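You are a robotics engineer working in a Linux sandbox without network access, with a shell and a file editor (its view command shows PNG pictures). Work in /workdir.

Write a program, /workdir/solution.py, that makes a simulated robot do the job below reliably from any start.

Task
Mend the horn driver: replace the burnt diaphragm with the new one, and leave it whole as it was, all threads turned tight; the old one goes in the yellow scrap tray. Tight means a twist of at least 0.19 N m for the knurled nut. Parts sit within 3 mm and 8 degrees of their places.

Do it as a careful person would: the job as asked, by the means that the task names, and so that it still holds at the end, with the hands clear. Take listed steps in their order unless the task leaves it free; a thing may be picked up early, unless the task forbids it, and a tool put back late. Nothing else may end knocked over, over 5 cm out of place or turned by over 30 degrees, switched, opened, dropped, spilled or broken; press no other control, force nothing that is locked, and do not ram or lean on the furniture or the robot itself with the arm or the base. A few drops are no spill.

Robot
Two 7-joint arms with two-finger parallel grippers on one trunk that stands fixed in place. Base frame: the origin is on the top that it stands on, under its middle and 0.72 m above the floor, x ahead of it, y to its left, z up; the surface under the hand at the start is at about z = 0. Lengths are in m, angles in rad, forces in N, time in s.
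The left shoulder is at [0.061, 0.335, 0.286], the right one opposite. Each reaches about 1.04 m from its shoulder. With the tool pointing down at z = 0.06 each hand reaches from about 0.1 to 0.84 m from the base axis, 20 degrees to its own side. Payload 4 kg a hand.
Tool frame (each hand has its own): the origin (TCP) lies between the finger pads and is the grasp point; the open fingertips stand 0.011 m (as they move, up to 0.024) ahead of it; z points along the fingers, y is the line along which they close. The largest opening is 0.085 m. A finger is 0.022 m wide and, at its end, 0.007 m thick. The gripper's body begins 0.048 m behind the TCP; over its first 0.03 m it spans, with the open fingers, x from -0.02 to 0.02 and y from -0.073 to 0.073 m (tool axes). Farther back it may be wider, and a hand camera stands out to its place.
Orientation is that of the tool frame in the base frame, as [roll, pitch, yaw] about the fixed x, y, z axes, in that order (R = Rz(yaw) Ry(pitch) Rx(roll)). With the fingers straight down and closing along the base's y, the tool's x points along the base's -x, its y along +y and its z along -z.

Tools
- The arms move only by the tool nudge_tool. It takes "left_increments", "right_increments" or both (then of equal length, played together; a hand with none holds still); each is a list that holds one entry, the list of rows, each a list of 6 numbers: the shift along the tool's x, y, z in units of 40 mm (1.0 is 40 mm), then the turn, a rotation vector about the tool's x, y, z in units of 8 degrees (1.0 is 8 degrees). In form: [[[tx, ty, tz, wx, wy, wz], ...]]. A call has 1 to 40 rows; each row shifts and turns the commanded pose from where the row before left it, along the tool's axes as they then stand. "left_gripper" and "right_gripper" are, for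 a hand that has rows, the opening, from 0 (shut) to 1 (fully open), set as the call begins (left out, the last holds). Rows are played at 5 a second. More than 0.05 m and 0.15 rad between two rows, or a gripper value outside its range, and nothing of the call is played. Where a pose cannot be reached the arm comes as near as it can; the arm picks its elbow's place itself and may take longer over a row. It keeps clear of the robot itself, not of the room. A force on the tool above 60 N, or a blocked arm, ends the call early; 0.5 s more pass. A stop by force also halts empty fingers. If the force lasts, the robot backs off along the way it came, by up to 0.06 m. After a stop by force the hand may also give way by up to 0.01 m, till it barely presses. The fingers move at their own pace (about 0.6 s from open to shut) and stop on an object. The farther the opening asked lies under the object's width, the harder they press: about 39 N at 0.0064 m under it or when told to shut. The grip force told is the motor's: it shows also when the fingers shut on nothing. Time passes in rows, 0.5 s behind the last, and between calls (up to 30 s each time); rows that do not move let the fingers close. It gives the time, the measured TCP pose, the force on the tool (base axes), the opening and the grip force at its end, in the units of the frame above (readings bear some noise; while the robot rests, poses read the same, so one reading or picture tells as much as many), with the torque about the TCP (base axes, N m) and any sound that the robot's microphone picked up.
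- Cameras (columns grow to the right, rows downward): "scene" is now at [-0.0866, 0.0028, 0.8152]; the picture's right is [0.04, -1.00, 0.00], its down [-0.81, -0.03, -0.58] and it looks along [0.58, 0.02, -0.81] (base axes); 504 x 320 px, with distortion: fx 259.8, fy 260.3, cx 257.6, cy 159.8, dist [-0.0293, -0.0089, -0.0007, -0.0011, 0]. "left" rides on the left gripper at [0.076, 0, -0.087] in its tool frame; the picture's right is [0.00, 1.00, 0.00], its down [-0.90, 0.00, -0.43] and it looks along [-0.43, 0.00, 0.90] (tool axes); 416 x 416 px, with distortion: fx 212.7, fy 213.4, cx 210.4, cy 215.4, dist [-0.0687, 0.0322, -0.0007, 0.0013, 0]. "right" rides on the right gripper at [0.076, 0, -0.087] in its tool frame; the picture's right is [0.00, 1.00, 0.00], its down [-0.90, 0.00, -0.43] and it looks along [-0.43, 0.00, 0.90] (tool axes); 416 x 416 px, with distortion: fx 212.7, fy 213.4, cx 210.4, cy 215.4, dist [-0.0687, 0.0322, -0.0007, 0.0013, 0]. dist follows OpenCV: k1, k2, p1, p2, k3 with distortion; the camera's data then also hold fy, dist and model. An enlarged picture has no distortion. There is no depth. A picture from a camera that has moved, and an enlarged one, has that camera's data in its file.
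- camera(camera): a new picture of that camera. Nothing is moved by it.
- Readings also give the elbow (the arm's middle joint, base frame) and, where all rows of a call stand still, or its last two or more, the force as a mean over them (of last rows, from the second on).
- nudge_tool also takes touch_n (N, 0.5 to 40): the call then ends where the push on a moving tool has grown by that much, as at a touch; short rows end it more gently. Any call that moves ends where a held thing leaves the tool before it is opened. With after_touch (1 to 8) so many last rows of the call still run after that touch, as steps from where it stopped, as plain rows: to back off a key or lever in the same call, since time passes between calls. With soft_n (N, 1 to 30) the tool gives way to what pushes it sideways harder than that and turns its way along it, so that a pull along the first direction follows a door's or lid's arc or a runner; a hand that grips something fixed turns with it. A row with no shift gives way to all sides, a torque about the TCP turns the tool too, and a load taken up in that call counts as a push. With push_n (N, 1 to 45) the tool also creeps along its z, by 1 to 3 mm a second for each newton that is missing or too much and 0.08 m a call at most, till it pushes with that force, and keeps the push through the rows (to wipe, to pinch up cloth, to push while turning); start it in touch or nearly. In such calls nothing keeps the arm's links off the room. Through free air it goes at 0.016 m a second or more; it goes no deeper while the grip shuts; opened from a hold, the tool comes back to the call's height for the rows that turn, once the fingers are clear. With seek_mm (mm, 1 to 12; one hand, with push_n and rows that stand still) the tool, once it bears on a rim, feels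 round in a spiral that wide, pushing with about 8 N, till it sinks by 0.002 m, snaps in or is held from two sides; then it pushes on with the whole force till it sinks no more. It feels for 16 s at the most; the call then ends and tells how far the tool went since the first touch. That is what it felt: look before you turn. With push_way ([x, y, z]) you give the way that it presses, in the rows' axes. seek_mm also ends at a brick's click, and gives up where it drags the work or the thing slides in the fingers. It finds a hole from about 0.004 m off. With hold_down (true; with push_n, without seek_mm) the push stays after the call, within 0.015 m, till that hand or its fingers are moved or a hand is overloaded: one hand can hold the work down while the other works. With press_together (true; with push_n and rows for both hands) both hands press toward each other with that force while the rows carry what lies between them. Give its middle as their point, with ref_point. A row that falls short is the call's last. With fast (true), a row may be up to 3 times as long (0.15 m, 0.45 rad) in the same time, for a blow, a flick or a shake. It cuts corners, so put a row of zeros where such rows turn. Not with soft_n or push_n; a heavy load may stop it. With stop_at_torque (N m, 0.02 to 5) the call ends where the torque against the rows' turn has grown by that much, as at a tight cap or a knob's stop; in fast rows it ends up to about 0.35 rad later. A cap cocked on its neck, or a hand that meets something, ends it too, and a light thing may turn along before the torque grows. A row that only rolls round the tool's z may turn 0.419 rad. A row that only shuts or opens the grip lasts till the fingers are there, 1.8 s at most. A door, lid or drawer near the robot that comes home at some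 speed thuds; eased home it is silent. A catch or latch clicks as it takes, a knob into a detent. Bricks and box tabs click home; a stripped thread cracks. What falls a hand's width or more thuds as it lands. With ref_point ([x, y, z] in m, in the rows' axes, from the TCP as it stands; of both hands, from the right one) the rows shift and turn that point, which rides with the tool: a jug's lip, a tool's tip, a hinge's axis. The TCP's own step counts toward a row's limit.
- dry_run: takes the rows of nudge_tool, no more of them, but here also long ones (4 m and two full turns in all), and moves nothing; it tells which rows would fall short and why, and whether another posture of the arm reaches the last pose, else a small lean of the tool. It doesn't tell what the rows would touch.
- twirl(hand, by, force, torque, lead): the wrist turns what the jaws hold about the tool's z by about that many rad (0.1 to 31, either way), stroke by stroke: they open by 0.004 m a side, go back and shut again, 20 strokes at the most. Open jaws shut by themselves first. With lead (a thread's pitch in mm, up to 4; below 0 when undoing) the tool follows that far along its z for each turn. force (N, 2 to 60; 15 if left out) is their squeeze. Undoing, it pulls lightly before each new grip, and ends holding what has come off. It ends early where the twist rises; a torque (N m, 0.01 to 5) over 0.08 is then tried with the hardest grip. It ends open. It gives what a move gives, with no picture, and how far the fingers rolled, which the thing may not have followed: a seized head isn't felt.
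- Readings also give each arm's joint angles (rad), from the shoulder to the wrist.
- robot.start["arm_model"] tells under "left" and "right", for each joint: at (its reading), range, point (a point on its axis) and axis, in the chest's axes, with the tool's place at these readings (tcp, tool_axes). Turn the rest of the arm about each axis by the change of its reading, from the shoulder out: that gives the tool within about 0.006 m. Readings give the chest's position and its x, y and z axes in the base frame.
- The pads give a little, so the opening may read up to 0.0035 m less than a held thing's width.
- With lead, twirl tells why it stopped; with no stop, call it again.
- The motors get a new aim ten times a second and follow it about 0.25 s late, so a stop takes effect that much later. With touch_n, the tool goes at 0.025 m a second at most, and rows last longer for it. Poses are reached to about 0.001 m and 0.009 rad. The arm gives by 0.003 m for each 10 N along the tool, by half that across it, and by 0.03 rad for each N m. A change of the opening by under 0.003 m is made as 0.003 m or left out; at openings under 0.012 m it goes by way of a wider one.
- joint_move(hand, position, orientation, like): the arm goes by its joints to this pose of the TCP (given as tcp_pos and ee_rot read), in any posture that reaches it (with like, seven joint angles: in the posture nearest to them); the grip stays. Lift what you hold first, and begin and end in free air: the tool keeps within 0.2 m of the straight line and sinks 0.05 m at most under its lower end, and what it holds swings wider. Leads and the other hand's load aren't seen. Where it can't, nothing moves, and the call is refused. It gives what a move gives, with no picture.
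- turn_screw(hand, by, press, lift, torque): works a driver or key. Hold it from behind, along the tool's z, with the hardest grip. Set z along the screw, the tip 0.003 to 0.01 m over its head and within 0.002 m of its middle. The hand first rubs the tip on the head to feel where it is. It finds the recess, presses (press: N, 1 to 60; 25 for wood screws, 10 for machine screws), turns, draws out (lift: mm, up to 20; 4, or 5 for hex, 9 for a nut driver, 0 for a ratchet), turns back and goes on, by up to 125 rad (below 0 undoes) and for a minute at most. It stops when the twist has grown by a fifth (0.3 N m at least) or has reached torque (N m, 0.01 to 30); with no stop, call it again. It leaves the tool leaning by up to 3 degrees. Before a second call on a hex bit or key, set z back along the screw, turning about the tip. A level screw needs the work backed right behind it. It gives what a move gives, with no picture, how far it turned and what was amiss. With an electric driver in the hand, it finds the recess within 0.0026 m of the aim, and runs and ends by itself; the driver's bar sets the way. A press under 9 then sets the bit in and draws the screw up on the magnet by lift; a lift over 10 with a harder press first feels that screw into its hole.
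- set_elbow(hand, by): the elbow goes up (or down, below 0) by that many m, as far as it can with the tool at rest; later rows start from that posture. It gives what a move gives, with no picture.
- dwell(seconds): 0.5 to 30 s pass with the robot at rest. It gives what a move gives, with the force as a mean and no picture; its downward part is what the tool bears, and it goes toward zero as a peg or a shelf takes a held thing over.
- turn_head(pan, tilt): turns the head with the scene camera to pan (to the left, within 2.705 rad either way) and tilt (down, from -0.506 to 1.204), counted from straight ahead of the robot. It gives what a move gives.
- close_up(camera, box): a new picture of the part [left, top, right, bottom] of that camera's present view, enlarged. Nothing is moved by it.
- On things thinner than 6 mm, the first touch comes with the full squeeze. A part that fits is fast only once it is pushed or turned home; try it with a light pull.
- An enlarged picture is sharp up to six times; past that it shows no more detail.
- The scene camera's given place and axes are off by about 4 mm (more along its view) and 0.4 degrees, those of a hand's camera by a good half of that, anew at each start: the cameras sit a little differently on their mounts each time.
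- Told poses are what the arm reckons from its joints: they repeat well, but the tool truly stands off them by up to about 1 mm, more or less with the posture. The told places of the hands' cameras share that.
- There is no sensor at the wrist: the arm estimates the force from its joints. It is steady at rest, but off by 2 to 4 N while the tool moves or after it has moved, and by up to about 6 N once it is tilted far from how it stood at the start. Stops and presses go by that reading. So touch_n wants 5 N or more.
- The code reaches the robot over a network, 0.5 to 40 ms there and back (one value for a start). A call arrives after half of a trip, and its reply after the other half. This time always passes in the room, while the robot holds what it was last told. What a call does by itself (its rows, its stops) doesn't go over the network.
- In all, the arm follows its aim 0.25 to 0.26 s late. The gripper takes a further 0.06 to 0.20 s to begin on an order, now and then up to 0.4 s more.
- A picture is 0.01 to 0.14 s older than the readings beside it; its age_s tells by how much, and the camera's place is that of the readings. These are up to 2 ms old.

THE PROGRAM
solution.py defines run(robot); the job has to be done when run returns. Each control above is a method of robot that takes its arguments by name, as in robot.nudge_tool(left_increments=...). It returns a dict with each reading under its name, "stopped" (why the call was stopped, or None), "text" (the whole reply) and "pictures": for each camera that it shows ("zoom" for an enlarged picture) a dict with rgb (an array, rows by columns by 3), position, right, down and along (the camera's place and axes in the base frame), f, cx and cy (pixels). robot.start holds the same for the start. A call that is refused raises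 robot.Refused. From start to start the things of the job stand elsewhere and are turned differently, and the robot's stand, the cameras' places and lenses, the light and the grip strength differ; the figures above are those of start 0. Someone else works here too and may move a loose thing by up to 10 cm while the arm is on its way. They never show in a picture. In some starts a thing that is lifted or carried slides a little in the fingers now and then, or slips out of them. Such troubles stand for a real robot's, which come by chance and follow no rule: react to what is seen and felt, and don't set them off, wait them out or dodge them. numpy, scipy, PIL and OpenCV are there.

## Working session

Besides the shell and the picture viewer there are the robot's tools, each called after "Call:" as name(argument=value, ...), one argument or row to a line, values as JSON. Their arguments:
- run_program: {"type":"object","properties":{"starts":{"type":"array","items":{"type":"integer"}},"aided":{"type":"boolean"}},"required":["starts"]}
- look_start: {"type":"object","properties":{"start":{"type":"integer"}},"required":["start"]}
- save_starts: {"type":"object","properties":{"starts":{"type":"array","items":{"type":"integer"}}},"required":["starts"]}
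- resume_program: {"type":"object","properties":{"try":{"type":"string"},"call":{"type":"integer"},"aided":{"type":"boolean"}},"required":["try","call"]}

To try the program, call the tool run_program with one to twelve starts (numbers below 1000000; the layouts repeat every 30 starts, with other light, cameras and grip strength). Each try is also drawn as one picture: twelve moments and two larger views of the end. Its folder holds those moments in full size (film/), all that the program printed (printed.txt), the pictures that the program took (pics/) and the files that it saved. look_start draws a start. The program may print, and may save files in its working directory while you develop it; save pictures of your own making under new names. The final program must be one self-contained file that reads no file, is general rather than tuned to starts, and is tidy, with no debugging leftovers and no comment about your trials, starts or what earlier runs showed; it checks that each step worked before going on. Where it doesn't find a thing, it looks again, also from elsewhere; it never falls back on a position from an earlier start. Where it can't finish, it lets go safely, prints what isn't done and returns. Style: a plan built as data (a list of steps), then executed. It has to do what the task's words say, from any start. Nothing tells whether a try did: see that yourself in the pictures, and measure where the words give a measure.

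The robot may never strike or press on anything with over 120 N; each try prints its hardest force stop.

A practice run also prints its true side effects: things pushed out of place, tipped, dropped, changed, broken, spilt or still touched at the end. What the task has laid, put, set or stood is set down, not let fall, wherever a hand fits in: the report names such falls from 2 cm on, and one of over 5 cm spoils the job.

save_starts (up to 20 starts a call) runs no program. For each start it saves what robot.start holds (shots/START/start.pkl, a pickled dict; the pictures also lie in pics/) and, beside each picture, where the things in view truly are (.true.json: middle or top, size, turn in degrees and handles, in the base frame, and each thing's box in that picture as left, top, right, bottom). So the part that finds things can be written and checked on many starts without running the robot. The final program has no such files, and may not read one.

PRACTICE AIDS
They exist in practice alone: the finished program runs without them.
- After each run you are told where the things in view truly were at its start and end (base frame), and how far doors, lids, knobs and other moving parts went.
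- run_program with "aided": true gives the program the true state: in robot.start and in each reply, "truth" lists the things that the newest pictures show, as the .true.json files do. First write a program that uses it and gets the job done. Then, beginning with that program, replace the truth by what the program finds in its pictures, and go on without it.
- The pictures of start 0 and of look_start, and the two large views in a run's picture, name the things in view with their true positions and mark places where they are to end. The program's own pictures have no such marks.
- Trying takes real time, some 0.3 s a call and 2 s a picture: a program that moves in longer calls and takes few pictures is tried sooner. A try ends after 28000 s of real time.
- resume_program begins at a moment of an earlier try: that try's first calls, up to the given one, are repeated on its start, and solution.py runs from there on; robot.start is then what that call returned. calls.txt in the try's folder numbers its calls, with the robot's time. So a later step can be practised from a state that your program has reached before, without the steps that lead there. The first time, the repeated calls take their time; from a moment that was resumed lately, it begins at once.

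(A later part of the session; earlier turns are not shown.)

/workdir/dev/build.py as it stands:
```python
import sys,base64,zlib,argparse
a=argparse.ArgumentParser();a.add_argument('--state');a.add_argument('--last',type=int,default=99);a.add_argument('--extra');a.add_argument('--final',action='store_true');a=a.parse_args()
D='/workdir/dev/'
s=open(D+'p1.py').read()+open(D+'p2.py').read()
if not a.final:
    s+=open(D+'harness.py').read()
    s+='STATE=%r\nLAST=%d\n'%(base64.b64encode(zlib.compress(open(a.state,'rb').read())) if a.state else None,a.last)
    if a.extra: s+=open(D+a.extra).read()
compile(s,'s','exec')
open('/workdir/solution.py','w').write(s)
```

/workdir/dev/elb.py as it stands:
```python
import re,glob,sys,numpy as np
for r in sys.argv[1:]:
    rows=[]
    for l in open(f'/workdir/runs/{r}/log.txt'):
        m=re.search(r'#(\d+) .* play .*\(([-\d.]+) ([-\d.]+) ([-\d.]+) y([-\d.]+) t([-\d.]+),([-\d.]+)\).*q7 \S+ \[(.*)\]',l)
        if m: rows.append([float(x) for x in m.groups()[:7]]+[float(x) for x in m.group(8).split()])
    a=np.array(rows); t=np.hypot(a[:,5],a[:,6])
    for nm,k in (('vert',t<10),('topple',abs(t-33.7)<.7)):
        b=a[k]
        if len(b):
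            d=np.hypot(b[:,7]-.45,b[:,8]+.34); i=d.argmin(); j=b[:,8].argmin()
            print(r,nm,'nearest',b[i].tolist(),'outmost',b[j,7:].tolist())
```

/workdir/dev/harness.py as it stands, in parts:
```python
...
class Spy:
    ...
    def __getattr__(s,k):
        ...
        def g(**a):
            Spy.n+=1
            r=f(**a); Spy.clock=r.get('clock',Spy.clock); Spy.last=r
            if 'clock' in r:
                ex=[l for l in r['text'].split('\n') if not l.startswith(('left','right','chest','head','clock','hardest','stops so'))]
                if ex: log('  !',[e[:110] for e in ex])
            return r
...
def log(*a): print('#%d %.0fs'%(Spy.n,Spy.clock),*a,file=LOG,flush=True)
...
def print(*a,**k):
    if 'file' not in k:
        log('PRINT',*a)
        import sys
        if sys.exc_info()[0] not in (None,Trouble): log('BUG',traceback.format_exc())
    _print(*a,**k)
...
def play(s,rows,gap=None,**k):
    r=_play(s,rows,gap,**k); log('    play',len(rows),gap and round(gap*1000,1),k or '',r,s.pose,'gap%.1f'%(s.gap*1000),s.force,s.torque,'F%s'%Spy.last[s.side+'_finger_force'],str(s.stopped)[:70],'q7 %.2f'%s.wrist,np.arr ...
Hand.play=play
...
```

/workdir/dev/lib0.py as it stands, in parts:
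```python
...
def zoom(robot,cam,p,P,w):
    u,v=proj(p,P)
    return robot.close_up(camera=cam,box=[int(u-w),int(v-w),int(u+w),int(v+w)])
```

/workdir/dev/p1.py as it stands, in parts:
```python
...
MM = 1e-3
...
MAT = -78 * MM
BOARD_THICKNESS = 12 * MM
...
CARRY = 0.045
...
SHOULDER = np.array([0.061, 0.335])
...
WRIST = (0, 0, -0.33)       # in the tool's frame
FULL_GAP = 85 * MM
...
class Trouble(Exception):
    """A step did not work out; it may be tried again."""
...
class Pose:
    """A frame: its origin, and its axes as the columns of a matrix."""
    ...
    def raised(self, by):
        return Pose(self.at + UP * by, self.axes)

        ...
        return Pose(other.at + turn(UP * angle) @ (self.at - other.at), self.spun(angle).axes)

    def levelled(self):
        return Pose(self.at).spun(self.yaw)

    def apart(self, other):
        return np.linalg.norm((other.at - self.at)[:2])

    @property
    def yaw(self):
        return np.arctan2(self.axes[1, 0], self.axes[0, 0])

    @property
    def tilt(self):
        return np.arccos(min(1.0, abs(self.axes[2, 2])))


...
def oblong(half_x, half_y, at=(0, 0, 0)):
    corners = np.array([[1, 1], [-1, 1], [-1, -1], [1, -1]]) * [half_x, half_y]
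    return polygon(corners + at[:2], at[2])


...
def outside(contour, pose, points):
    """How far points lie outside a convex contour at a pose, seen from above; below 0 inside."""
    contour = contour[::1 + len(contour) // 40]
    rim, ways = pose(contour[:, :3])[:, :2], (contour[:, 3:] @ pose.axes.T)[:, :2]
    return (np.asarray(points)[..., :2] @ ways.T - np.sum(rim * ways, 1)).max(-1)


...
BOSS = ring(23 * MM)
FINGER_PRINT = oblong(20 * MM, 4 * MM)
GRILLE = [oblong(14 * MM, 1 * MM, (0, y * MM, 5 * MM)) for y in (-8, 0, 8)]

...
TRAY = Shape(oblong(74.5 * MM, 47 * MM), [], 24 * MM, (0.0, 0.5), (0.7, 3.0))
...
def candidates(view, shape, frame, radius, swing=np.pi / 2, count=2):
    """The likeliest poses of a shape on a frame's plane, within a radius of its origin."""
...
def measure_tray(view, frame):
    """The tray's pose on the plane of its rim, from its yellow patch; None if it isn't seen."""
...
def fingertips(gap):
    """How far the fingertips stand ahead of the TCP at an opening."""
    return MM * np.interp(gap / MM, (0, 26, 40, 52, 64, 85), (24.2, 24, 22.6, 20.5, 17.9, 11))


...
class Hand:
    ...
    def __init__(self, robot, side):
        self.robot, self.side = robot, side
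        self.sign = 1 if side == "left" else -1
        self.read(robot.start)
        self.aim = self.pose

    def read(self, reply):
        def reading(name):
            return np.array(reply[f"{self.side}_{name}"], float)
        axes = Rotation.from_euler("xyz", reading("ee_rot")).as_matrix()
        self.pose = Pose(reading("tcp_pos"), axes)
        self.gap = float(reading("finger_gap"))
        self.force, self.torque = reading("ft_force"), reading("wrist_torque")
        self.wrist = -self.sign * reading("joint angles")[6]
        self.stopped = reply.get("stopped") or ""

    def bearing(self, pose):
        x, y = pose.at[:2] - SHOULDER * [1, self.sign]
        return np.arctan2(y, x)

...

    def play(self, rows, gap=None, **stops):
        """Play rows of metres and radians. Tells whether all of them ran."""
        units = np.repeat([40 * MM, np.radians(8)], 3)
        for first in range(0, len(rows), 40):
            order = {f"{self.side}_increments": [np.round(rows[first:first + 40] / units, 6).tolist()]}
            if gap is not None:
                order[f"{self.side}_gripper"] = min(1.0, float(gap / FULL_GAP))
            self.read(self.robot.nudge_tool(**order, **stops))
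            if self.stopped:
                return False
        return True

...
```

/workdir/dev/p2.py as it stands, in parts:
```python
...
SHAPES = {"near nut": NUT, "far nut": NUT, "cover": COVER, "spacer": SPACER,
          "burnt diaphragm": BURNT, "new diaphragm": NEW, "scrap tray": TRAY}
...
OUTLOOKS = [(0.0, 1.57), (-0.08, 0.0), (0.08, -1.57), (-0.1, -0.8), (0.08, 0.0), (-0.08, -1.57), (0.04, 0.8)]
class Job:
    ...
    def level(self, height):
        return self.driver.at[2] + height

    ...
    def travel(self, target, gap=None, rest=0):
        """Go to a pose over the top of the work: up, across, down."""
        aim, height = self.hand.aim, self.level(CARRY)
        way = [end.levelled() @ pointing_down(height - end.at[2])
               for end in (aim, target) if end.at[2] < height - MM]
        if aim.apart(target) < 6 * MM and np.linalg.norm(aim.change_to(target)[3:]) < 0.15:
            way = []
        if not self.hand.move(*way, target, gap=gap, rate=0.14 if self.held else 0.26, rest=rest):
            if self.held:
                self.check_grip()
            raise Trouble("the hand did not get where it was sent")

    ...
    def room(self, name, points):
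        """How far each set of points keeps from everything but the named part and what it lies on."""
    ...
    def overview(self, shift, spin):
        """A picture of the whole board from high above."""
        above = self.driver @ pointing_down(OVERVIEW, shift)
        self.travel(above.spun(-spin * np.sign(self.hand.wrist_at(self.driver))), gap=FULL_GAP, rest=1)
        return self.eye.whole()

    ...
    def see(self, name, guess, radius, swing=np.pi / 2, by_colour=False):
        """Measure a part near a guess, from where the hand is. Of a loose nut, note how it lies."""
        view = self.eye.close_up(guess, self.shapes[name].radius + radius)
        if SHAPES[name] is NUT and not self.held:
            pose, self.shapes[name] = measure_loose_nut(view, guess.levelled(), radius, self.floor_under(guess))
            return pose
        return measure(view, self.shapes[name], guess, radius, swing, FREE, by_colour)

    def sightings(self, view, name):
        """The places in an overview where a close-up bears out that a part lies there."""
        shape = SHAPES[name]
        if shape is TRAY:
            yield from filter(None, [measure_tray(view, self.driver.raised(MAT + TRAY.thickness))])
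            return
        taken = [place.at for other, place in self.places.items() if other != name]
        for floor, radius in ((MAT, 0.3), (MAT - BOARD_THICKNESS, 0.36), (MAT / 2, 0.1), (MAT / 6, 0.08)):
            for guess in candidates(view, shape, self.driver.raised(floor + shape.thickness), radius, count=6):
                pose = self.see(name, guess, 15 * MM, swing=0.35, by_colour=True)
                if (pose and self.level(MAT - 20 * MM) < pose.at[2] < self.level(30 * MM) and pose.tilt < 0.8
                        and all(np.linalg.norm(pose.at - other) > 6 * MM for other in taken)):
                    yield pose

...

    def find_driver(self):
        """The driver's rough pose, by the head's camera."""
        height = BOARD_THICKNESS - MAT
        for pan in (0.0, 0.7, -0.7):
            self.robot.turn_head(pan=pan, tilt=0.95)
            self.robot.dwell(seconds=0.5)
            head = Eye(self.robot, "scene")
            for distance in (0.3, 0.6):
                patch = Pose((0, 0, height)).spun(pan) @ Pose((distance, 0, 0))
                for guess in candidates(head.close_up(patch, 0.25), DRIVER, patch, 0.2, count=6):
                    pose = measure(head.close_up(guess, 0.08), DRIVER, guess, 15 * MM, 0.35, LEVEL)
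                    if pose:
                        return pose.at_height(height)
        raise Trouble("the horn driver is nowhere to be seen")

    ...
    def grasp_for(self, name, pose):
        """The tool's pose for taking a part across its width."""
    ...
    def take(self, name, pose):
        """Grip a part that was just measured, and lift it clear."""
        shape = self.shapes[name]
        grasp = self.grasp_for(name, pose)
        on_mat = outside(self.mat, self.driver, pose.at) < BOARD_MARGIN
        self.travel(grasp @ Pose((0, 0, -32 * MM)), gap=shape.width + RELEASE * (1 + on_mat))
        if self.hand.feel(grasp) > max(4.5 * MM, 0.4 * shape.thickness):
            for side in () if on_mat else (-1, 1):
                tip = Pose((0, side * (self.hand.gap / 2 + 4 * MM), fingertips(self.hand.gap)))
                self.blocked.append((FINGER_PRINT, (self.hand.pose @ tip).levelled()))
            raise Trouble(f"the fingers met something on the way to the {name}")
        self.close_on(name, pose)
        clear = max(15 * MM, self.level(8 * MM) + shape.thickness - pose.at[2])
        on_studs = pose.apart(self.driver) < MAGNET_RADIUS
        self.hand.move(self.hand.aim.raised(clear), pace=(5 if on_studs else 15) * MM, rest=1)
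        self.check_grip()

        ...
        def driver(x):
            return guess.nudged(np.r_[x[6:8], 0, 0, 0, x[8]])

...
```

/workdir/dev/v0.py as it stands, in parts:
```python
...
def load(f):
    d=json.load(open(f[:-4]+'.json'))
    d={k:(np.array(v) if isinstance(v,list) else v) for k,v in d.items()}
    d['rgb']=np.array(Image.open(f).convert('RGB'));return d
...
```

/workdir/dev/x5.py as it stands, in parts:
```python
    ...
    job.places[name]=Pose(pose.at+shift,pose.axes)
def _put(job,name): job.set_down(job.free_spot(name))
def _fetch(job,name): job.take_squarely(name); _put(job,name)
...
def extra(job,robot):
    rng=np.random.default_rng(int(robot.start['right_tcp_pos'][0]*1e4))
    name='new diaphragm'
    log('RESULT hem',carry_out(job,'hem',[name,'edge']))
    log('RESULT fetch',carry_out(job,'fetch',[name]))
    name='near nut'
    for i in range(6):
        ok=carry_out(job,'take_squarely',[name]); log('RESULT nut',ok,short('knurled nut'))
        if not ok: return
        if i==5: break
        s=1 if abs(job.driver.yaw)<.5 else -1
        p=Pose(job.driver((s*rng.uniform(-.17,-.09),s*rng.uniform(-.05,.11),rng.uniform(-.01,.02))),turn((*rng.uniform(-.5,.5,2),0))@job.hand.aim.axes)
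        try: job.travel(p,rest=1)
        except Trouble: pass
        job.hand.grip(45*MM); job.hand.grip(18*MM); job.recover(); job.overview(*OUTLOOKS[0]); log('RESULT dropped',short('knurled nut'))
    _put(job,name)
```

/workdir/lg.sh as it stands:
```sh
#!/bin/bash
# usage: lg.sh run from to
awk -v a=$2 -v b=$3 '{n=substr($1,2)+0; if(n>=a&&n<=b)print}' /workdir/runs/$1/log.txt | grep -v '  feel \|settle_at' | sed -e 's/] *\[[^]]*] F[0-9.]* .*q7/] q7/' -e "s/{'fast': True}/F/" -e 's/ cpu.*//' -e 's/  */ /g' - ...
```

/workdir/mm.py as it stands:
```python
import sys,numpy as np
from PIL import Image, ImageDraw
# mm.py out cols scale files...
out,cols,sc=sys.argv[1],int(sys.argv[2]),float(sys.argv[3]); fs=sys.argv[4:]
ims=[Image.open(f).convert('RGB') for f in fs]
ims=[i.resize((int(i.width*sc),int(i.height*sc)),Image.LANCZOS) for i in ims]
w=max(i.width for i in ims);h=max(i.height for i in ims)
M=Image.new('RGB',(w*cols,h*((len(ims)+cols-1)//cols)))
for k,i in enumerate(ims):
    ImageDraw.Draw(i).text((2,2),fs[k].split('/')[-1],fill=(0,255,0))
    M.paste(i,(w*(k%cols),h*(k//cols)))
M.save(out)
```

```bash
cd /workdir/dev; python3 - <<'E'
p1=open('p1.py').read(); p2=open('p2.py').read()
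def rep(s,a,b):
    assert s.count(a)==1,(s.count(a),a); return s.replace(a,b)
def between(s,a,b,new):
    i=s.index(a); j=s.index(b,i); return s[:i]+new+s[j:]
p1=rep(p1,"FINGER_PRINT = oblong(20 * MM, 4 * MM)\n","UNSEEN_THING = oblong(20 * MM, 20 * MM)\n")
p1=rep(p1,"""        self.sign = 1 if side == "left" else -1
""","""        self.sign = 1 if side == "left" else -1
        self.shoulder = SHOULDER * [1, self.sign]
""")
p1=p1.replace("- SHOULDER * [1, self.sign]","- self.shoulder")
p1=rep(p1,"""        self.force, self.torque = reading("ft_force"), reading("wrist_torque")
""","""        self.elbow = reading("elbow")
""")
p1=rep(p1,"""    def play(self,""",'''    def tuck(self):
        """Bring the elbow back up if it has swung out to the side, where it may meet the room."""
        bearing = self.bearing(self.pose @ Pose(WRIST))
        if self.sign * (self.elbow[:2] - self.shoulder) @ [-np.sin(bearing), np.cos(bearing)] > 0.09:
            self.read(self.robot.set_elbow(hand=self.side, by=0.15))

    def play(self,''')
p2=rep(p2,"""        aim, height = self.hand.aim, self.level(CARRY)
""","""        self.hand.tuck()
        aim, height = self.hand.aim, self.level(CARRY)
""")
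p2=rep(p2,"""                tip = Pose((0, side * (self.hand.gap / 2 + 4 * MM), fingertips(self.hand.gap)))
                self.blocked.append((FINGER_PRINT, (self.hand.pose @ tip).levelled()))
""","""                beside = Pose((0, side * (self.hand.gap / 2 + 21 * MM), 20 * MM))
                self.blocked.append((UNSEEN_THING, grasp.levelled() @ beside))
""")
p2=between(p2,"    def sightings(","    def find_driver",'''    def is_another(self, name, pose):
        """Whether what looks like a part is another one. A nut's distance is judged poorly."""
        sight = pose.at - (self.hand.pose @ self.eye.offset).at
        sight /= np.linalg.norm(sight)
        return any(np.linalg.norm(np.cross(place.at - pose.at, sight)) < 8 * MM
                   and (SHAPES[other] is SHAPES[name] or abs((place.at - pose.at) @ sight) < 5 * MM)
                   for other, place in self.places.items() if other not in (name, "scrap tray"))

    def sightings(self, view, name):
        """The places in an overview where a close-up bears out that a part lies there."""
        shape = SHAPES[name]
        if shape is TRAY:
            yield from filter(None, [measure_tray(view, self.driver.raised(MAT + TRAY.thickness))])
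            return
        for floor, radius in ((MAT, 0.3), (MAT - BOARD_THICKNESS, 0.36), (MAT / 2, 0.1), (MAT / 6, 0.08)):
            for guess in candidates(view, shape, self.driver.raised(floor + shape.thickness), radius, count=6):
                pose = self.see(name, guess, 15 * MM, swing=0.35, by_colour=True)
                if (pose and self.level(MAT - 20 * MM) < pose.at[2] < self.level(30 * MM) and pose.tilt < 0.8
                        and not self.is_another(name, pose)):
                    yield pose

    def search(self, name, ruled_out=()):
        """Look for a part from one place after another.

        Away from the board it has to be seen twice at the same spot, which a picture of it won't be.
        """
        earlier = []
        for shift, spin in OUTLOOKS:
            doubtful = []
            for pose in self.sightings(self.overview(shift, spin), name):
                credible = outside(self.mat, self.driver, pose.at) < 50 * MM or pose.is_among(earlier)
                if credible and not pose.is_among(ruled_out):
                    self.places[name] = pose
                    return pose
                doubtful.append(pose)
            earlier += doubtful
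        raise Trouble(f"the {name} is nowhere to be seen")

    def locate(self, name):
        """Measure a loose part from close by; search for it if it isn't where it was."""
        found = []
        for _ in range(6):
            guess = self.places[name]
            grasp = self.grasp_for(name, guess.levelled())
            self.travel((grasp @ Pose((-25 * MM, 0, 0))).raised(70 * MM), gap=FULL_GAP, rest=1)
            pose = self.see(name, guess, 18 * MM)
            if pose is None or self.is_another(name, pose):
                found.append(self.search(name, ruled_out=found))
                continue
            self.places[name] = pose
            if pose.is_among([guess]):
                return pose
        raise Trouble(f"the {name} can't be made out from close by")

''')
p1=rep(p1,"""    @property
    def yaw""","""    def is_among(self, others):
        return any(self.apart(other) < 8 * MM for other in others)

    @property
    def yaw""")
open('p1.py','w').write(p1); open('p2.py','w').write(p2)
h=open('harness.py').read()
h=rep(h,"s.force,s.torque,","np.array(Spy.last[s.side+'_ft_force']),np.array(Spy.last[s.side+'_wrist_torque']),")
h=rep(h,"            if 'clock' in r:\n","            if k=='set_elbow': log('  set_elbow',r['right_elbow'],r['right_tcp_pos'],r['right_joint angles'])\n            if 'clock' in r:\n")
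open('harness.py','w').write(h)
E
grep -n 'force\b\|\.torque' p1.py p2.py | grep -v def; python3 build.py
```

```text
p1.py:621:        arrived = self.move(target, pace=pace, trust=0.0, touch_n=force)
p2.py:398:        self.hand.feel(tool.raised(-6 * MM), force=5.0, pace=2 * MM)
p2.py:415:            height = self.hand.feel(self.carrying((seat @ shift).raised(-MM)), force=6.0, pace=2 * MM) - MM
```

Call:
run_program(
  starts=[0,25,13,24,4,29],
  aided=true,
)

```text
start 0: the program ran to its end; ended at 821 s after 499 calls; force stops 0; side effects: none; picture: runs/023_start0/film.png
truly, at the start (base frame, m): diaphragm middle [0.374, -0.027, 0.019], turned -13.0 degrees; fibre spacer middle [0.515, -0.07, 0.064], turned 0.0 degrees; driver cover middle [0.515, -0.07, 0.081], turned 0.0 degrees; knurled nut middle [0.472, -0.07, 0.083], turned 0.0 degrees; knurled nut middle [0.558, -0.07, 0.083], turned 0.0 degrees; burnt diaphragm middle [0.515, -0.07, 0.059], turned 0.0 degrees; yellow scrap tray top [0.64, 0.038, 0.016], turned 0.0 degrees; driver leaflet middle [0.521, 0.269, 0.133], turned -7.0 degrees; driver magnet middle [0.515, -0.07, 0.051], turned 0.0 degrees; driver job board middle [0.515, -0.04, 0.006], turned 0.0 degrees; scrap tray middle [0.64, 0.038, 0.024], turned 0.0 degrees; teal t-shirt middle [0.138, 0.162, 0.026], its own corners (two of the hem, then the upper outer ends) [[0.19, 0.268, 0.002], [0.095, 0.174, 0.002], [0.126, 0.171, 0.006], [0.227, 0.206, 0.001]], the middle of its top edge [0.123, 0.096, 0.004], 22% lying open
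truly, at the end (base frame, m): diaphragm middle [0.514, -0.071, 0.059], turned 0.0 degrees; fibre spacer middle [0.514, -0.07, 0.064], turned 0.0 degrees; driver cover middle [0.515, -0.07, 0.081], turned 0.0 degrees; knurled nut middle [0.472, -0.07, 0.083], turned 11.0 degrees; knurled nut middle [0.558, -0.071, 0.083], turned 16.0 degrees; burnt diaphragm middle [0.641, 0.037, 0.023], turned 0.0 degrees; yellow scrap tray top [0.64, 0.038, 0.016], turned 0.0 degrees; driver magnet middle [0.515, -0.071, 0.051], turned 0.0 degrees; driver job board middle [0.515, -0.04, 0.006], turned 0.0 degrees; scrap tray middle [0.64, 0.038, 0.024], turned 0.0 degrees; driver leaflet middle [0.521, 0.269, 0.133], turned -7.0 degrees
finished; real 1336

start 25: the program ran to its end; ended at 838 s after 519 calls; force stops 0; side effects: none; picture: runs/023_start25/film.png
truly, at the start (base frame, m): diaphragm middle [0.422, 0.095, 0.013], turned -84.0 degrees; fibre spacer middle [0.23, -0.015, 0.064], turned -90.0 degrees; driver cover middle [0.23, -0.015, 0.081], turned -90.0 degrees; knurled nut middle [0.23, 0.028, 0.083], turned -90.0 degrees; knurled nut middle [0.23, -0.058, 0.083], turned -90.0 degrees; burnt diaphragm middle [0.23, -0.015, 0.059], turned -90.0 degrees; yellow scrap tray top [0.338, -0.14, 0.016], turned -90.0 degrees; driver leaflet middle [0.582, -0.028, 0.133], turned -90.0 degrees; teal t-shirt middle [0.462, 0.362, 0.026], its own corners (two of the hem, then the upper outer ends) [[0.568, 0.31, 0.002], [0.474, 0.405, 0.002], [0.471, 0.374, 0.006], [0.506, 0.273, 0.001]], the middle of its top edge [0.396, 0.377, 0.004], 22% lying open; yellow duster middle [0.401, -0.411, 0.017], its own corners [[0.402, -0.505, 0.001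], [0.387, -0.399, 0.001], [0.468, -0.315, 0.001], [0.467, -0.492, 0.001]], 30% lying open; scrap tray middle [0.338, -0.14, 0.024], turned -90.0 degrees; driver magnet middle [0.23, -0.015, 0.051], turned -90.0 degrees; driver job board middle [0.26, -0.015, 0.006], turned -90.0 degrees
truly, at the end (base frame, m): diaphragm middle [0.23, -0.016, 0.059], turned -90.0 degrees; fibre spacer middle [0.231, -0.015, 0.064], turned -90.0 degrees; driver cover middle [0.23, -0.016, 0.081], turned -90.0 degrees; knurled nut middle [0.231, 0.028, 0.083], turned -163.0 degrees; knurled nut middle [0.23, -0.058, 0.083], turned -10.0 degrees; burnt diaphragm middle [0.339, -0.142, 0.023], turned -90.0 degrees; yellow scrap tray top [0.338, -0.14, 0.016], turned -90.0 degrees; driver magnet middle [0.23, -0.015, 0.051], turned -90.0 degrees; driver job board middle [0.26, -0.015, 0.006], turned -90.0 degrees; scrap tray middle [0.338, -0.14, 0.024], turned -90.0 degrees; driver leaflet middle [0.582, -0.028, 0.133], turned -90.0 degrees; teal t-shirt middle [0.462, 0.362, 0.026], its own corners (two of the hem, then the upper outer ends) [[0.568, 0.31, 0.002], [0.474, 0.405, 0.002], [0.471, 0.374, 0.006], [0.506, 0.273, 0.001]], the middle of its top edge [0.396, 0.377, 0.004], 22% lying open
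screw_on near nut: the near nut is not in the fingers
finished; real 1303

start 13: the program ran to its end; ended at 827 s after 515 calls; force stops 0; side effects: none; picture: runs/023_start13/film.png
truly, at the start (base frame, m): diaphragm middle [0.265, 0.168, 0.019], turned -122.0 degrees; fibre spacer middle [0.23, -0.015, 0.064], turned -90.0 degrees; driver cover middle [0.23, -0.015, 0.081], turned -90.0 degrees; knurled nut middle [0.23, 0.028, 0.083], turned -90.0 degrees; knurled nut middle [0.23, -0.058, 0.083], turned -90.0 degrees; burnt diaphragm middle [0.23, -0.015, 0.059], turned -90.0 degrees; yellow scrap tray top [0.338, -0.14, 0.016], turned -90.0 degrees; driver leaflet middle [0.557, -0.051, 0.133], turned -93.0 degrees; scrap tray middle [0.338, -0.14, 0.024], turned -90.0 degrees; driver magnet middle [0.23, -0.015, 0.051], turned -90.0 degrees; driver job board middle [0.26, -0.015, 0.006], turned -90.0 degrees; yellow duster middle [0.401, -0.411, 0.017], its own corners [[0.402, -0.505, 0.001], [0.387, -0.399, 0.001], [0.468, -0.315, 0.001], [0.467, -0.492, 0.001]], 30% lying open; teal t-shirt middle [0.462, 0.362, 0.026], its own corners (two of the hem, then the upper outer ends) [[0.568, 0.31, 0.002], [0.474, 0.405, 0.002], [0.471, 0.374, 0.006], [0.506, 0.273, 0.001]], the middle of its top edge [0.396, 0.377, 0.004], 22% lying open
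truly, at the end (base frame, m): diaphragm middle [0.23, -0.015, 0.059], turned -90.0 degrees; fibre spacer middle [0.23, -0.016, 0.064], turned -90.0 degrees; driver cover middle [0.23, -0.016, 0.081], turned -90.0 degrees; knurled nut middle [0.23, 0.028, 0.083], turned -77.0 degrees; knurled nut middle [0.23, -0.058, 0.083], turned -86.0 degrees; burnt diaphragm middle [0.341, -0.142, 0.023], turned -90.0 degrees; yellow scrap tray top [0.34, -0.14, 0.016], turned -90.0 degrees; driver magnet middle [0.23, -0.015, 0.051], turned -90.0 degrees; driver job board middle [0.26, -0.015, 0.006], turned -90.0 degrees; scrap tray middle [0.34, -0.14, 0.024], turned -90.0 degrees; driver leaflet middle [0.557, -0.051, 0.133], turned -93.0 degrees; teal t-shirt middle [0.462, 0.362, 0.026], its own corners (two of the hem, then the upper outer ends) [[0.568, 0.31, 0.002], [0.474, 0.405, 0.002], [0.471, 0.374, 0.006], [0.506, 0.273, 0.001]], the middle of its top edge [0.396, 0.377, 0.004], 22% lying open
screw_on near nut: the near nut is not in the fingers
finished; real 1330

start 24: the program ran to its end; ended at 888 s after 527 calls; force stops 0; side effects: none; picture: runs/023_start24/film.png
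truly, at the start (base frame, m): diaphragm middle [0.414, 0.126, 0.016], turned 169.0 degrees; fibre spacer middle [0.23, -0.015, 0.064], turned -90.0 degrees; driver cover middle [0.23, -0.015, 0.081], turned -90.0 degrees; knurled nut middle [0.23, 0.028, 0.083], turned -90.0 degrees; knurled nut middle [0.23, -0.058, 0.083], turned -90.0 degrees; burnt diaphragm middle [0.23, -0.015, 0.059], turned -90.0 degrees; yellow scrap tray top [0.338, -0.14, 0.016], turned -90.0 degrees; teal t-shirt middle [0.462, 0.362, 0.026], its own corners (two of the hem, then the upper outer ends) [[0.568, 0.31, 0.002], [0.474, 0.405, 0.002], [0.471, 0.374, 0.006], [0.506, 0.273, 0.001]], the middle of its top edge [0.396, 0.377, 0.004], 22% lying open; scrap tray middle [0.338, -0.14, 0.024], turned -90.0 degrees; driver leaflet middle [0.591, -0.011, 0.133], turned -90.0 degrees; yellow duster middle [0.401, -0.411, 0.017], its own corners [[0.402, -0.505, 0.001], [0.387, -0.399, 0.001], [0.468, -0.315, 0.001], [0.467, -0.492, 0.001]], 30% lying open; driver magnet middle [0.23, -0.015, 0.051], turned -90.0 degrees; driver job board middle [0.26, -0.015, 0.006], turned -90.0 degrees
truly, at the end (base frame, m): diaphragm middle [0.23, -0.015, 0.059], turned 90.0 degrees; fibre spacer middle [0.23, -0.015, 0.064], turned -91.0 degrees; driver cover middle [0.23, -0.016, 0.081], turned -90.0 degrees; knurled nut middle [0.23, 0.028, 0.083], turned -101.0 degrees; knurled nut middle [0.23, -0.058, 0.083], turned -103.0 degrees; burnt diaphragm middle [0.338, -0.142, 0.023], turned -90.0 degrees; yellow scrap tray top [0.338, -0.14, 0.016], turned -90.0 degrees; driver magnet middle [0.23, -0.015, 0.051], turned -91.0 degrees; driver job board middle [0.26, -0.015, 0.006], turned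 -90.0 degrees; scrap tray middle [0.338, -0.14, 0.024], turned -90.0 degrees; driver leaflet middle [0.591, -0.011, 0.133], turned -90.0 degrees; teal t-shirt middle [0.462, 0.362, 0.026], its own corners (two of the hem, then the upper outer ends) [[0.568, 0.31, 0.002], [0.474, 0.405, 0.002], [0.471, 0.374, 0.006], [0.506, 0.273, 0.001]], the middle of its top edge [0.396, 0.377, 0.004], 22% lying open
put_on cover: the cover is not in the fingers
put_on cover: the cover is not in the fingers
finished; real 1408

start 4: the program ran to its end; ended at 885 s after 531 calls; force stops 0; side effects: none; picture: runs/023_start4/film.png
truly, at the start (base frame, m): diaphragm middle [0.227, 0.13, 0.019], turned 45.0 degrees; fibre spacer middle [0.23, -0.015, 0.064], turned -90.0 degrees; driver cover middle [0.23, -0.015, 0.081], turned -90.0 degrees; knurled nut middle [0.23, 0.028, 0.083], turned -90.0 degrees; knurled nut middle [0.23, -0.058, 0.083], turned -90.0 degrees; burnt diaphragm middle [0.23, -0.015, 0.059], turned -90.0 degrees; yellow scrap tray top [0.338, -0.14, 0.016], turned -90.0 degrees; scrap tray middle [0.338, -0.14, 0.024], turned -90.0 degrees; driver leaflet middle [0.586, -0.071, 0.133], turned -89.0 degrees; yellow duster middle [0.401, -0.411, 0.017], its own corners [[0.402, -0.505, 0.001], [0.387, -0.399, 0.001], [0.468, -0.315, 0.001], [0.467, -0.492, 0.001]], 30% lying open; teal t-shirt middle [0.462, 0.362, 0.026], its own corners (two of the hem, then the upper outer ends) [[0.568, 0.31, 0.002], [0.474, 0.405, 0.002], [0.471, 0.374, 0.006], [0.506, 0.273, 0.001]], the middle of its top edge [0.396, 0.377, 0.004], 22% lying open; driver magnet middle [0.23, -0.015, 0.051], turned -90.0 degrees; driver job board middle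 [0.26, -0.015, 0.006], turned -90.0 degrees
truly, at the end (base frame, m): diaphragm middle [0.23, -0.016, 0.059], turned 90.0 degrees; fibre spacer middle [0.229, -0.017, 0.064], turned -90.0 degrees; driver cover middle [0.23, -0.017, 0.081], turned -90.0 degrees; knurled nut middle [0.229, 0.027, 0.083], turned -80.0 degrees; knurled nut middle [0.23, -0.059, 0.083], turned -108.0 degrees; burnt diaphragm middle [0.339, -0.141, 0.023], turned -89.0 degrees; yellow scrap tray top [0.338, -0.14, 0.016], turned -90.0 degrees; driver magnet middle [0.23, -0.016, 0.051], turned -90.0 degrees; driver job board middle [0.26, -0.015, 0.006], turned -90.0 degrees; scrap tray middle [0.338, -0.14, 0.024], turned -90.0 degrees; driver leaflet middle [0.586, -0.071, 0.133], turned -89.0 degrees; teal t-shirt middle [0.462, 0.362, 0.026], its own corners (two of the hem, then the upper outer ends) [[0.568, 0.31, 0.002], [0.474, 0.405, 0.002], [0.471, 0.374, 0.006], [0.506, 0.273, 0.001]], the middle of its top edge [0.396, 0.377, 0.004], 22% lying open
put_on new diaphragm: the new diaphragm is not in the fingers
put_on new diaphragm: the new diaphragm is not in the fingers
finished; real 1384

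start 29: the program ran to its end; ended at 828 s after 511 calls; force stops 0; side effects: none; picture: runs/023_start29/film.png
truly, at the start (base frame, m): diaphragm middle [0.248, 0.152, 0.019], turned -109.0 degrees; fibre spacer middle [0.23, -0.015, 0.064], turned -90.0 degrees; driver cover middle [0.23, -0.015, 0.081], turned -90.0 degrees; knurled nut middle [0.23, 0.028, 0.083], turned -90.0 degrees; knurled nut middle [0.23, -0.058, 0.083], turned -90.0 degrees; burnt diaphragm middle [0.23, -0.015, 0.059], turned -90.0 degrees; yellow scrap tray top [0.338, -0.14, 0.016], turned -90.0 degrees; driver leaflet middle [0.571, -0.031, 0.133], turned -94.0 degrees; scrap tray middle [0.338, -0.14, 0.024], turned -90.0 degrees; driver magnet middle [0.23, -0.015, 0.051], turned -90.0 degrees; driver job board middle [0.26, -0.015, 0.006], turned -90.0 degrees; yellow duster middle [0.401, -0.411, 0.017], its own corners [[0.402, -0.505, 0.001], [0.387, -0.399, 0.001], [0.468, -0.315, 0.001], [0.467, -0.492, 0.001]], 30% lying open; teal t-shirt middle [0.462, 0.362, 0.026], its own corners (two of the hem, then the upper outer ends) [[0.568, 0.31, 0.002], [0.474, 0.405, 0.002], [0.471, 0.374, 0.006], [0.506, 0.273, 0.001]], the middle of its top edge [0.396, 0.377, 0.004], 22% lying open
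truly, at the end (base frame, m): diaphragm middle [0.229, -0.016, 0.059], turned -90.0 degrees; fibre spacer middle [0.229, -0.016, 0.064], turned -90.0 degrees; driver cover middle [0.228, -0.017, 0.081], turned -90.0 degrees; knurled nut middle [0.229, 0.027, 0.083], turned -78.0 degrees; knurled nut middle [0.229, -0.059, 0.083], turned -163.0 degrees; burnt diaphragm middle [0.338, -0.143, 0.023], turned -90.0 degrees; yellow scrap tray top [0.338, -0.14, 0.016], turned -90.0 degrees; driver magnet middle [0.229, -0.016, 0.051], turned -90.0 degrees; driver job board middle [0.26, -0.015, 0.006], turned -90.0 degrees; scrap tray middle [0.338, -0.14, 0.024], turned -90.0 degrees; driver leaflet middle [0.571, -0.031, 0.133], turned -94.0 degrees; teal t-shirt middle [0.462, 0.362, 0.026], its own corners (two of the hem, then the upper outer ends) [[0.568, 0.31, 0.002], [0.474, 0.405, 0.002], [0.471, 0.374, 0.006], [0.506, 0.273, 0.001]], the middle of its top edge [0.396, 0.377, 0.004], 22% lying open
finished; real 1339
```

```bash
cd /workdir; cp dev/p1.py dev/p1_v3.py; cp dev/p2.py dev/p2_v3.py; python3 dev/elb.py 023_start{0,4,13,24,25,29}; grep -c set_elbow runs/023*/log.txt; grep -h -B2 -A2 set_elbow runs/023_start13/log.txt | grep -v measure | sed -e 's/  */ /g' -e 's/ gap.*q7/ q7/' | cut -c1-200 | head -14; grep -h PRINT runs/023_start{4,24}/log.txt; grep -h '  !' runs/023*/log.txt | sed -e 's/^#[0-9]* [0-9]*s *//' -e 's/row [0-9]*/row/' | cut -c1-110 | sort | uniq -c
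```

```text
023_start0 vert nearest [210.0, 634.5, -122.3, 62.5, 0.1, -0.1, 0.4, 0.38, -0.21, 0.53] outmost [0.29, -0.29, 0.64]
023_start4 vert nearest [242.0, 338.4, -140.9, 36.6, 90.8, 0.0, 0.3, 0.28, -0.25, 0.64] outmost [0.22, -0.3, 0.67]
023_start13 vert nearest [236.0, 340.5, -140.8, 37.3, 90.2, 0.1, -0.6, 0.29, -0.26, 0.63] outmost [0.23, -0.32, 0.67]
023_start24 vert nearest [222.0, 323.8, 79.0, 63.7, -179.7, 0.7, 0.2, 0.34, -0.18, 0.55] outmost [0.12, -0.3, 0.7]
023_start25 vert nearest [234.0, 339.5, -141.0, 36.8, 90.4, 0.0, -0.1, 0.29, -0.26, 0.63] outmost [0.23, -0.31, 0.67]
023_start29 vert nearest [237.0, 338.7, -141.0, 36.8, 90.7, 0.1, -0.3, 0.27, -0.24, 0.64] outmost [0.22, -0.3, 0.68]
runs/023_start0/log.txt:0
runs/023_start13/log.txt:3
runs/023_start24/log.txt:5
runs/023_start25/log.txt:3
runs/023_start29/log.txt:4
runs/023_start4/log.txt:4
#18 21s play 14 85.0 {'fast': True} True (258.5 -19.4 140.6 y170.0 t-0.1,0.1) q7 1.51 [ 0.24 -0.25 0.66]
#20 22s set_elbow [0.1861, -0.228, 0.6742] [0.2582, -0.0194, 0.1406] [0.717, 0.4, -0.367, 2.004, 0.197, 0.771, 1.766]
#21 25s play 9 85.0 {'fast': True} True (228.7 -74.3 190.7 y90.0 t0.0,0.2) q7 0.64 [ 0.09 -0.27 0.7 ]
--
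#108 172s STEP lay_aside ['far nut'] real 277
#108 172s free_spot far nut -> (174.4 147.4 26.0 y89.9 t-0.0,0.0) 
#109 177s set_elbow [0.2309, -0.085, 0.5821] [0.3691, 0.1464, 0.1102] [0.981, 0.789, -0.021, 1.325, 0.016, 1.026, 2.068]
#110 180s play 12 85.0 {'fast': True} True (229.8 -15.0 117.8 y89.7 t0.1,-0.2) q7 0.74 [ 0.1 -0.16 0.67]
#111 180s studs (230.1 -14.9 90.0 y90.1 t-0.0,0.0) 0.92 0.92
--
#195 326s studs (230.5 -15.4 90.0 y90.1 t-0.0,-0.0) 0.92 0.92
#196 327s set_elbow [0.198, -0.217, 0.6668] [0.2296, -0.0149, 0.1181] [0.723, 0.445, -0.464, 2.061, 0.304, 0.702, 0.194]
#197 329s play 2 61.6 {'fast': True} True (231.2 -14.0 122.2 y89.8 t-0.0,0.0) q7 0.19 [ 0.2 -0.22 0.67]
#198 331s play 9 None {'touch_n': 7.0} True (230.7 -14.7 89.6 y89.9 t0.0,-0.1) q7 0.14 [ 0.21 -0.2 0.66]
#256 435s PRINT put_on new diaphragm: the new diaphragm is not in the fingers
#264 446s PRINT put_on new diaphragm: the new diaphragm is not in the fingers
#531 884s PRINT finished; real 1384
#292 489s PRINT put_on cover: the cover is not in the fingers
#300 500s PRINT put_on cover: the cover is not in the fingers
#527 888s PRINT finished; real 1408
      1 ! ['heard: thud', 'stopped in row (right hand): the held thing left the tool; the commanded pose is now the me
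     58 ! ['stopped in row (right hand): the force on the tool changed by as much as was asked; the commanded pose now
      5 ! ['stopped in row (right hand): the held thing left the tool; the commanded pose is now the measured one']
     37 ! ['stopped in row (right hand): the torque grew by the amount asked; the commanded pose is now the measured o
```

```bash
cd /workdir; ls runs | head -20 | tr '\n' ' '; ls runs/001*/pics | head -30 | tr '\n' ' '; ls *.png dev/*.png 2>/dev/null | head; ./lg.sh 023_start4 248 272 150
```

```text
003_start4 004_start0 005_start0 006_start0 007_start0 008_start1 008_start4 009_start1 009_start10 009_start11 009_start12 009_start2 009_start3 009_start4 009_start5 009_start6 009_start7 009_start8 009_start9 010_start10 #248 424s play 11 85.0 F True (230.4 -15.8 330.0 y0.0 t-0.2,-0.0) gap85.1 [-1.8 -1.8 -1.1] q7 -1.03 [0.08 -0.28 0.7 ]
#249 424s STATE 7 call 249
#249 424s STEP put_on ['new diaphragm'] real 679
#250 427s play 10 85.0 F True (212.3 110.6 102.0 y45.4 t0.1,-0.1) gap85.1 [-1.1 -1.6 -0.9] q7 -0.39 [0.13 -0.1 0.63]
#251 427s measure NEW (229.5 127.8 19.4 y45.3 t0.1,0.5) -> (227.1 130.0 20.6 y45.3 t-0.0,-0.6) [1.0] [([0.227, 0.13], [0.012, 0.027], 45.0, 0)]
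#252 429s play 5 61.6 F True (227.9 129.5 64.8 y45.4 t-0.0,-0.1) gap61.1 [-1.4 -1.2 0. ] q7 -0.38 [0.15 -0.07 0.6 ]
#253 431s play 8 None {'touch_n': 7.0} True (227.5 129.7 32.9 y45.4 t0.1,-0.1) gap61.1 [-1. -0.7 -1.5] q7 -0.38 [0.16 -0.05 0.59]
#254 433s play 1 43.6 True (227.6 130.2 33.2 y45.4 t0.1,-0.1) gap51.4 [-0.7 -0.5 -1.2] q7 -0.38 [0.16 -0.05 0.59]
#255 434s ! ['stopped in row 5 (right hand): the held thing left the tool; 
#255 434s play 7 None False (227.4 129.5 100.9 y45.4 t0.1,0.1) gap43.3 [-0.8 -2. -1.2] q7 -0.39 [0.14 -0.09 0.62]
#256 435s play 1 43.6 True (227.5 129.5 101.0 y45.4 t0.1,0.1) gap43.3 [-0.6 -1.9 -1.4] q7 -0.39 [0.14 -0.09 0.62]
#256 435s PRINT put_on new diaphragm: the new diaphragm is not in the fingers
#257 436s play 4 48.3 True (227.4 129.0 131.1 y45.4 t0.1,0.1) gap48.5 [-2.1 -0.8 -2.3] q7 -0.39 [0.14 -0.1 0.63]
#258 438s play 5 85.0 F True (209.0 111.6 102.4 y45.4 t0.1,0.1) gap85.1 [-0.5 -1.3 -0.7] q7 -0.41 [0.13 -0.1 0.63]
#259 438s measure NEW (227.2 129.2 19.9 y45.3 t0.0,0.0) -> (228.7 131.0 20.3 y44.2 t0.0,-0.6) [1.0] [([0.229, 0.131], [0.012, 0.027], 44.0, 0)]
#260 441s play 6 61.6 F True (229.0 130.6 64.5 y44.1 t0.1,-0.1) gap61.1 [-0.6 0.2 0.2] q7 -0.41 [0.15 -0.07 0.6 ]
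#261 443s play 8 None {'touch_n': 7.0} True (229.1 131.4 33.1 y44.1 t0.2,-0.1) gap61.1 [-1.4 -0.8 0.2] q7 -0.41 [0.16 -0.05 0.59]
#262 444s play 1 43.6 True (229.1 131.3 33.3 y44.1 t0.2,-0.1) gap51.4 [-1.8 -1.3 1.7] q7 -0.41 [0.16 -0.05 0.59]
#263 446s ! ['stopped in row 5 (right hand): the held thing left the tool; 
#263 446s play 7 None False (228.7 131.1 90.2 y44.1 t-0.3,0.2) gap43.7 [-1.9 -0.1 -0.6] q7 -0.41 [0.15 -0.08 0.61]
#264 446s play 1 43.6 True (228.9 131.3 90.2 y44.1 t-0.2,0.1) gap43.7 [-1.7 -0.3 -0.5] q7 -0.41 [0.15 -0.08 0.61]
#264 446s PRINT put_on new diaphragm: the new diaphragm is not in the fingers
#265 448s play 3 48.7 True (228.5 131.4 120.1 y44.1 t-0.3,0.2) gap48.8 [-1.4 -0.4 -1.9] q7 -0.41 [0.14 -0.1 0.63]
#266 450s play 5 85.0 F True (210.1 113.3 102.5 y44.1 t-0.2,0.1) gap85.1 [-0.5 -0.8 -1.1] q7 -0.44 [0.14 -0.1 0.63]
#267 450s measure NEW (228.5 131.0 19.9 y44.2 t0.0,0.0) -> (229.4 131.7 20.5 y44.3 t0.0,-0.7) [1.0] [([0.23, 0.132], [0.012, 0.027], 44.0, 0)]
#268 452s play 5 61.6 F True (230.1 131.8 65.3 y44.0 t0.2,0.1) gap61.1 [-0.9 0.3 -1.7] q7 -0.43 [0.15 -0.07 0.6 ]
#269 454s play 9 None {'touch_n': 7.0} True (229.8 131.8 31.8 y44.5 t0.1,0.0) gap61.1 [0.2 -0.3 -0.5] q7 -0.42 [0.16 -0.05 0.59]
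#270 456s play 1 43.6 True (229.8 131.9 33.4 y44.6 t0.2,-0.2) gap51.4 [-2.1 -1.7 1.8] q7 -0.42 [0.16 -0.05 0.59]
#271 458s play 7 None True (229.7 132.1 118.2 y44.6 t0.1,-0.4) gap51.4 [-1.1 0.2 -2.6] q7 -0.43 [0.15 -0.1 0.62]
#272 458s measure NEW (229.4 131.7 105.3 y44.3 t0.2,-0.5) -> (230.0 131.8 105.5 y44.4 t-0.4,0.4) [0.88] [([0.23, 0.132], [0.097, 0.112], 44.0, 0)]
#272 458s measure_hold -> True (0.0 0.3 12.7 y0.1 t-0.2,-0.2)ls: cannot access 'runs/001*/pics': No such file or directory
```

```bash
cd /workdir; ls runs/003_start4/pics | grep png | tr '\n' ' '; python3 - <<'E'
import json,glob,numpy as np
for f in sorted(glob.glob('runs/023_start4/pics/*zoom.json')):
    d=json.load(open(f)); p=np.array(d['position'])
    if abs(p[2]-0.189)<.003 and abs(np.hypot(p[0]-.212,p[1]-.11)-.076)<.004: print(f,p)
E
ls runs/023_start4/pics | grep png | sed -n 30,60p | tr '\n' ' '
```

```text
000_left.png 000_right.png 000_scene.png 002_scene.png 003_zoom.png 004_zoom.png 005_zoom.png 006_zoom.png 007_zoom.png runs/023_start4/pics/293_zoom.json [0.2666 0.1654 0.1888]
runs/023_start4/pics/302_zoom.json [0.2631 0.1659 0.1891]
runs/023_start4/pics/310_zoom.json [0.2657 0.1665 0.189 ]
257_zoom.png 262_zoom.png 265_zoom.png 271_zoom.png 273_right.png 275_zoom.png 281_zoom.png 283_zoom.png 289_zoom.png 291_right.png 293_zoom.png 302_zoom.png 310_zoom.png 316_zoom.png 318_zoom.png 324_zoom.png 326_zoom.png 332_zoom.png 334_zoom.png 344_zoom.png 346_zoom.png 352_zoom.png 354_zoom.png 362_zoom.png 364_zoom.png 370_zoom.png 372_zoom.png 456_zoom.png 458_zoom.png 463_zoom.png 466_zoom.png 
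```

```bash
cd /workdir; P=runs/023_start4/pics; python3 mm.py /tmp/a.png 3 1.1 $P/275_zoom.png $P/293_zoom.png $P/324_zoom.png runs/003_start4/pics/00{3,4,5}_zoom.png
```

```text
(no output)
```

View /tmp/a.png

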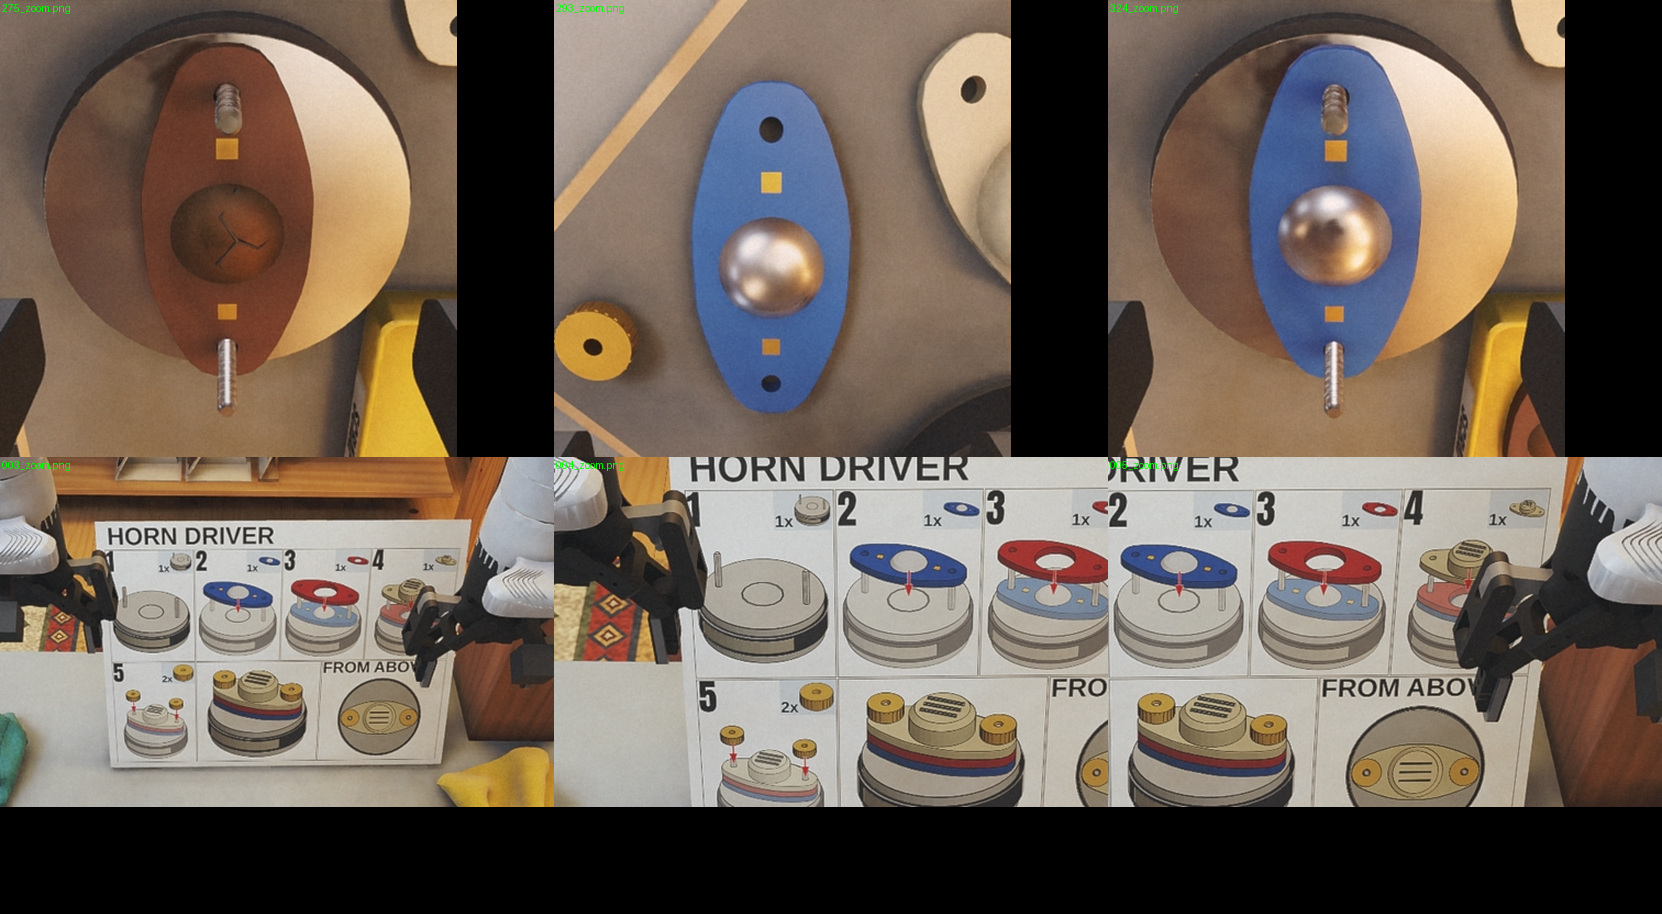

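```bash
cd /workdir/dev; sed -i 's/rng=np.random.default_rng(int(/rng=np.random.default_rng(0+int(/' x5.py; sed -i 's/^    _put(job,name)$/    carry_out(job,"withdraw",[])/' x5.py; python3 build.py --last 3 --extra x5.py
```

```text
(no output)
```

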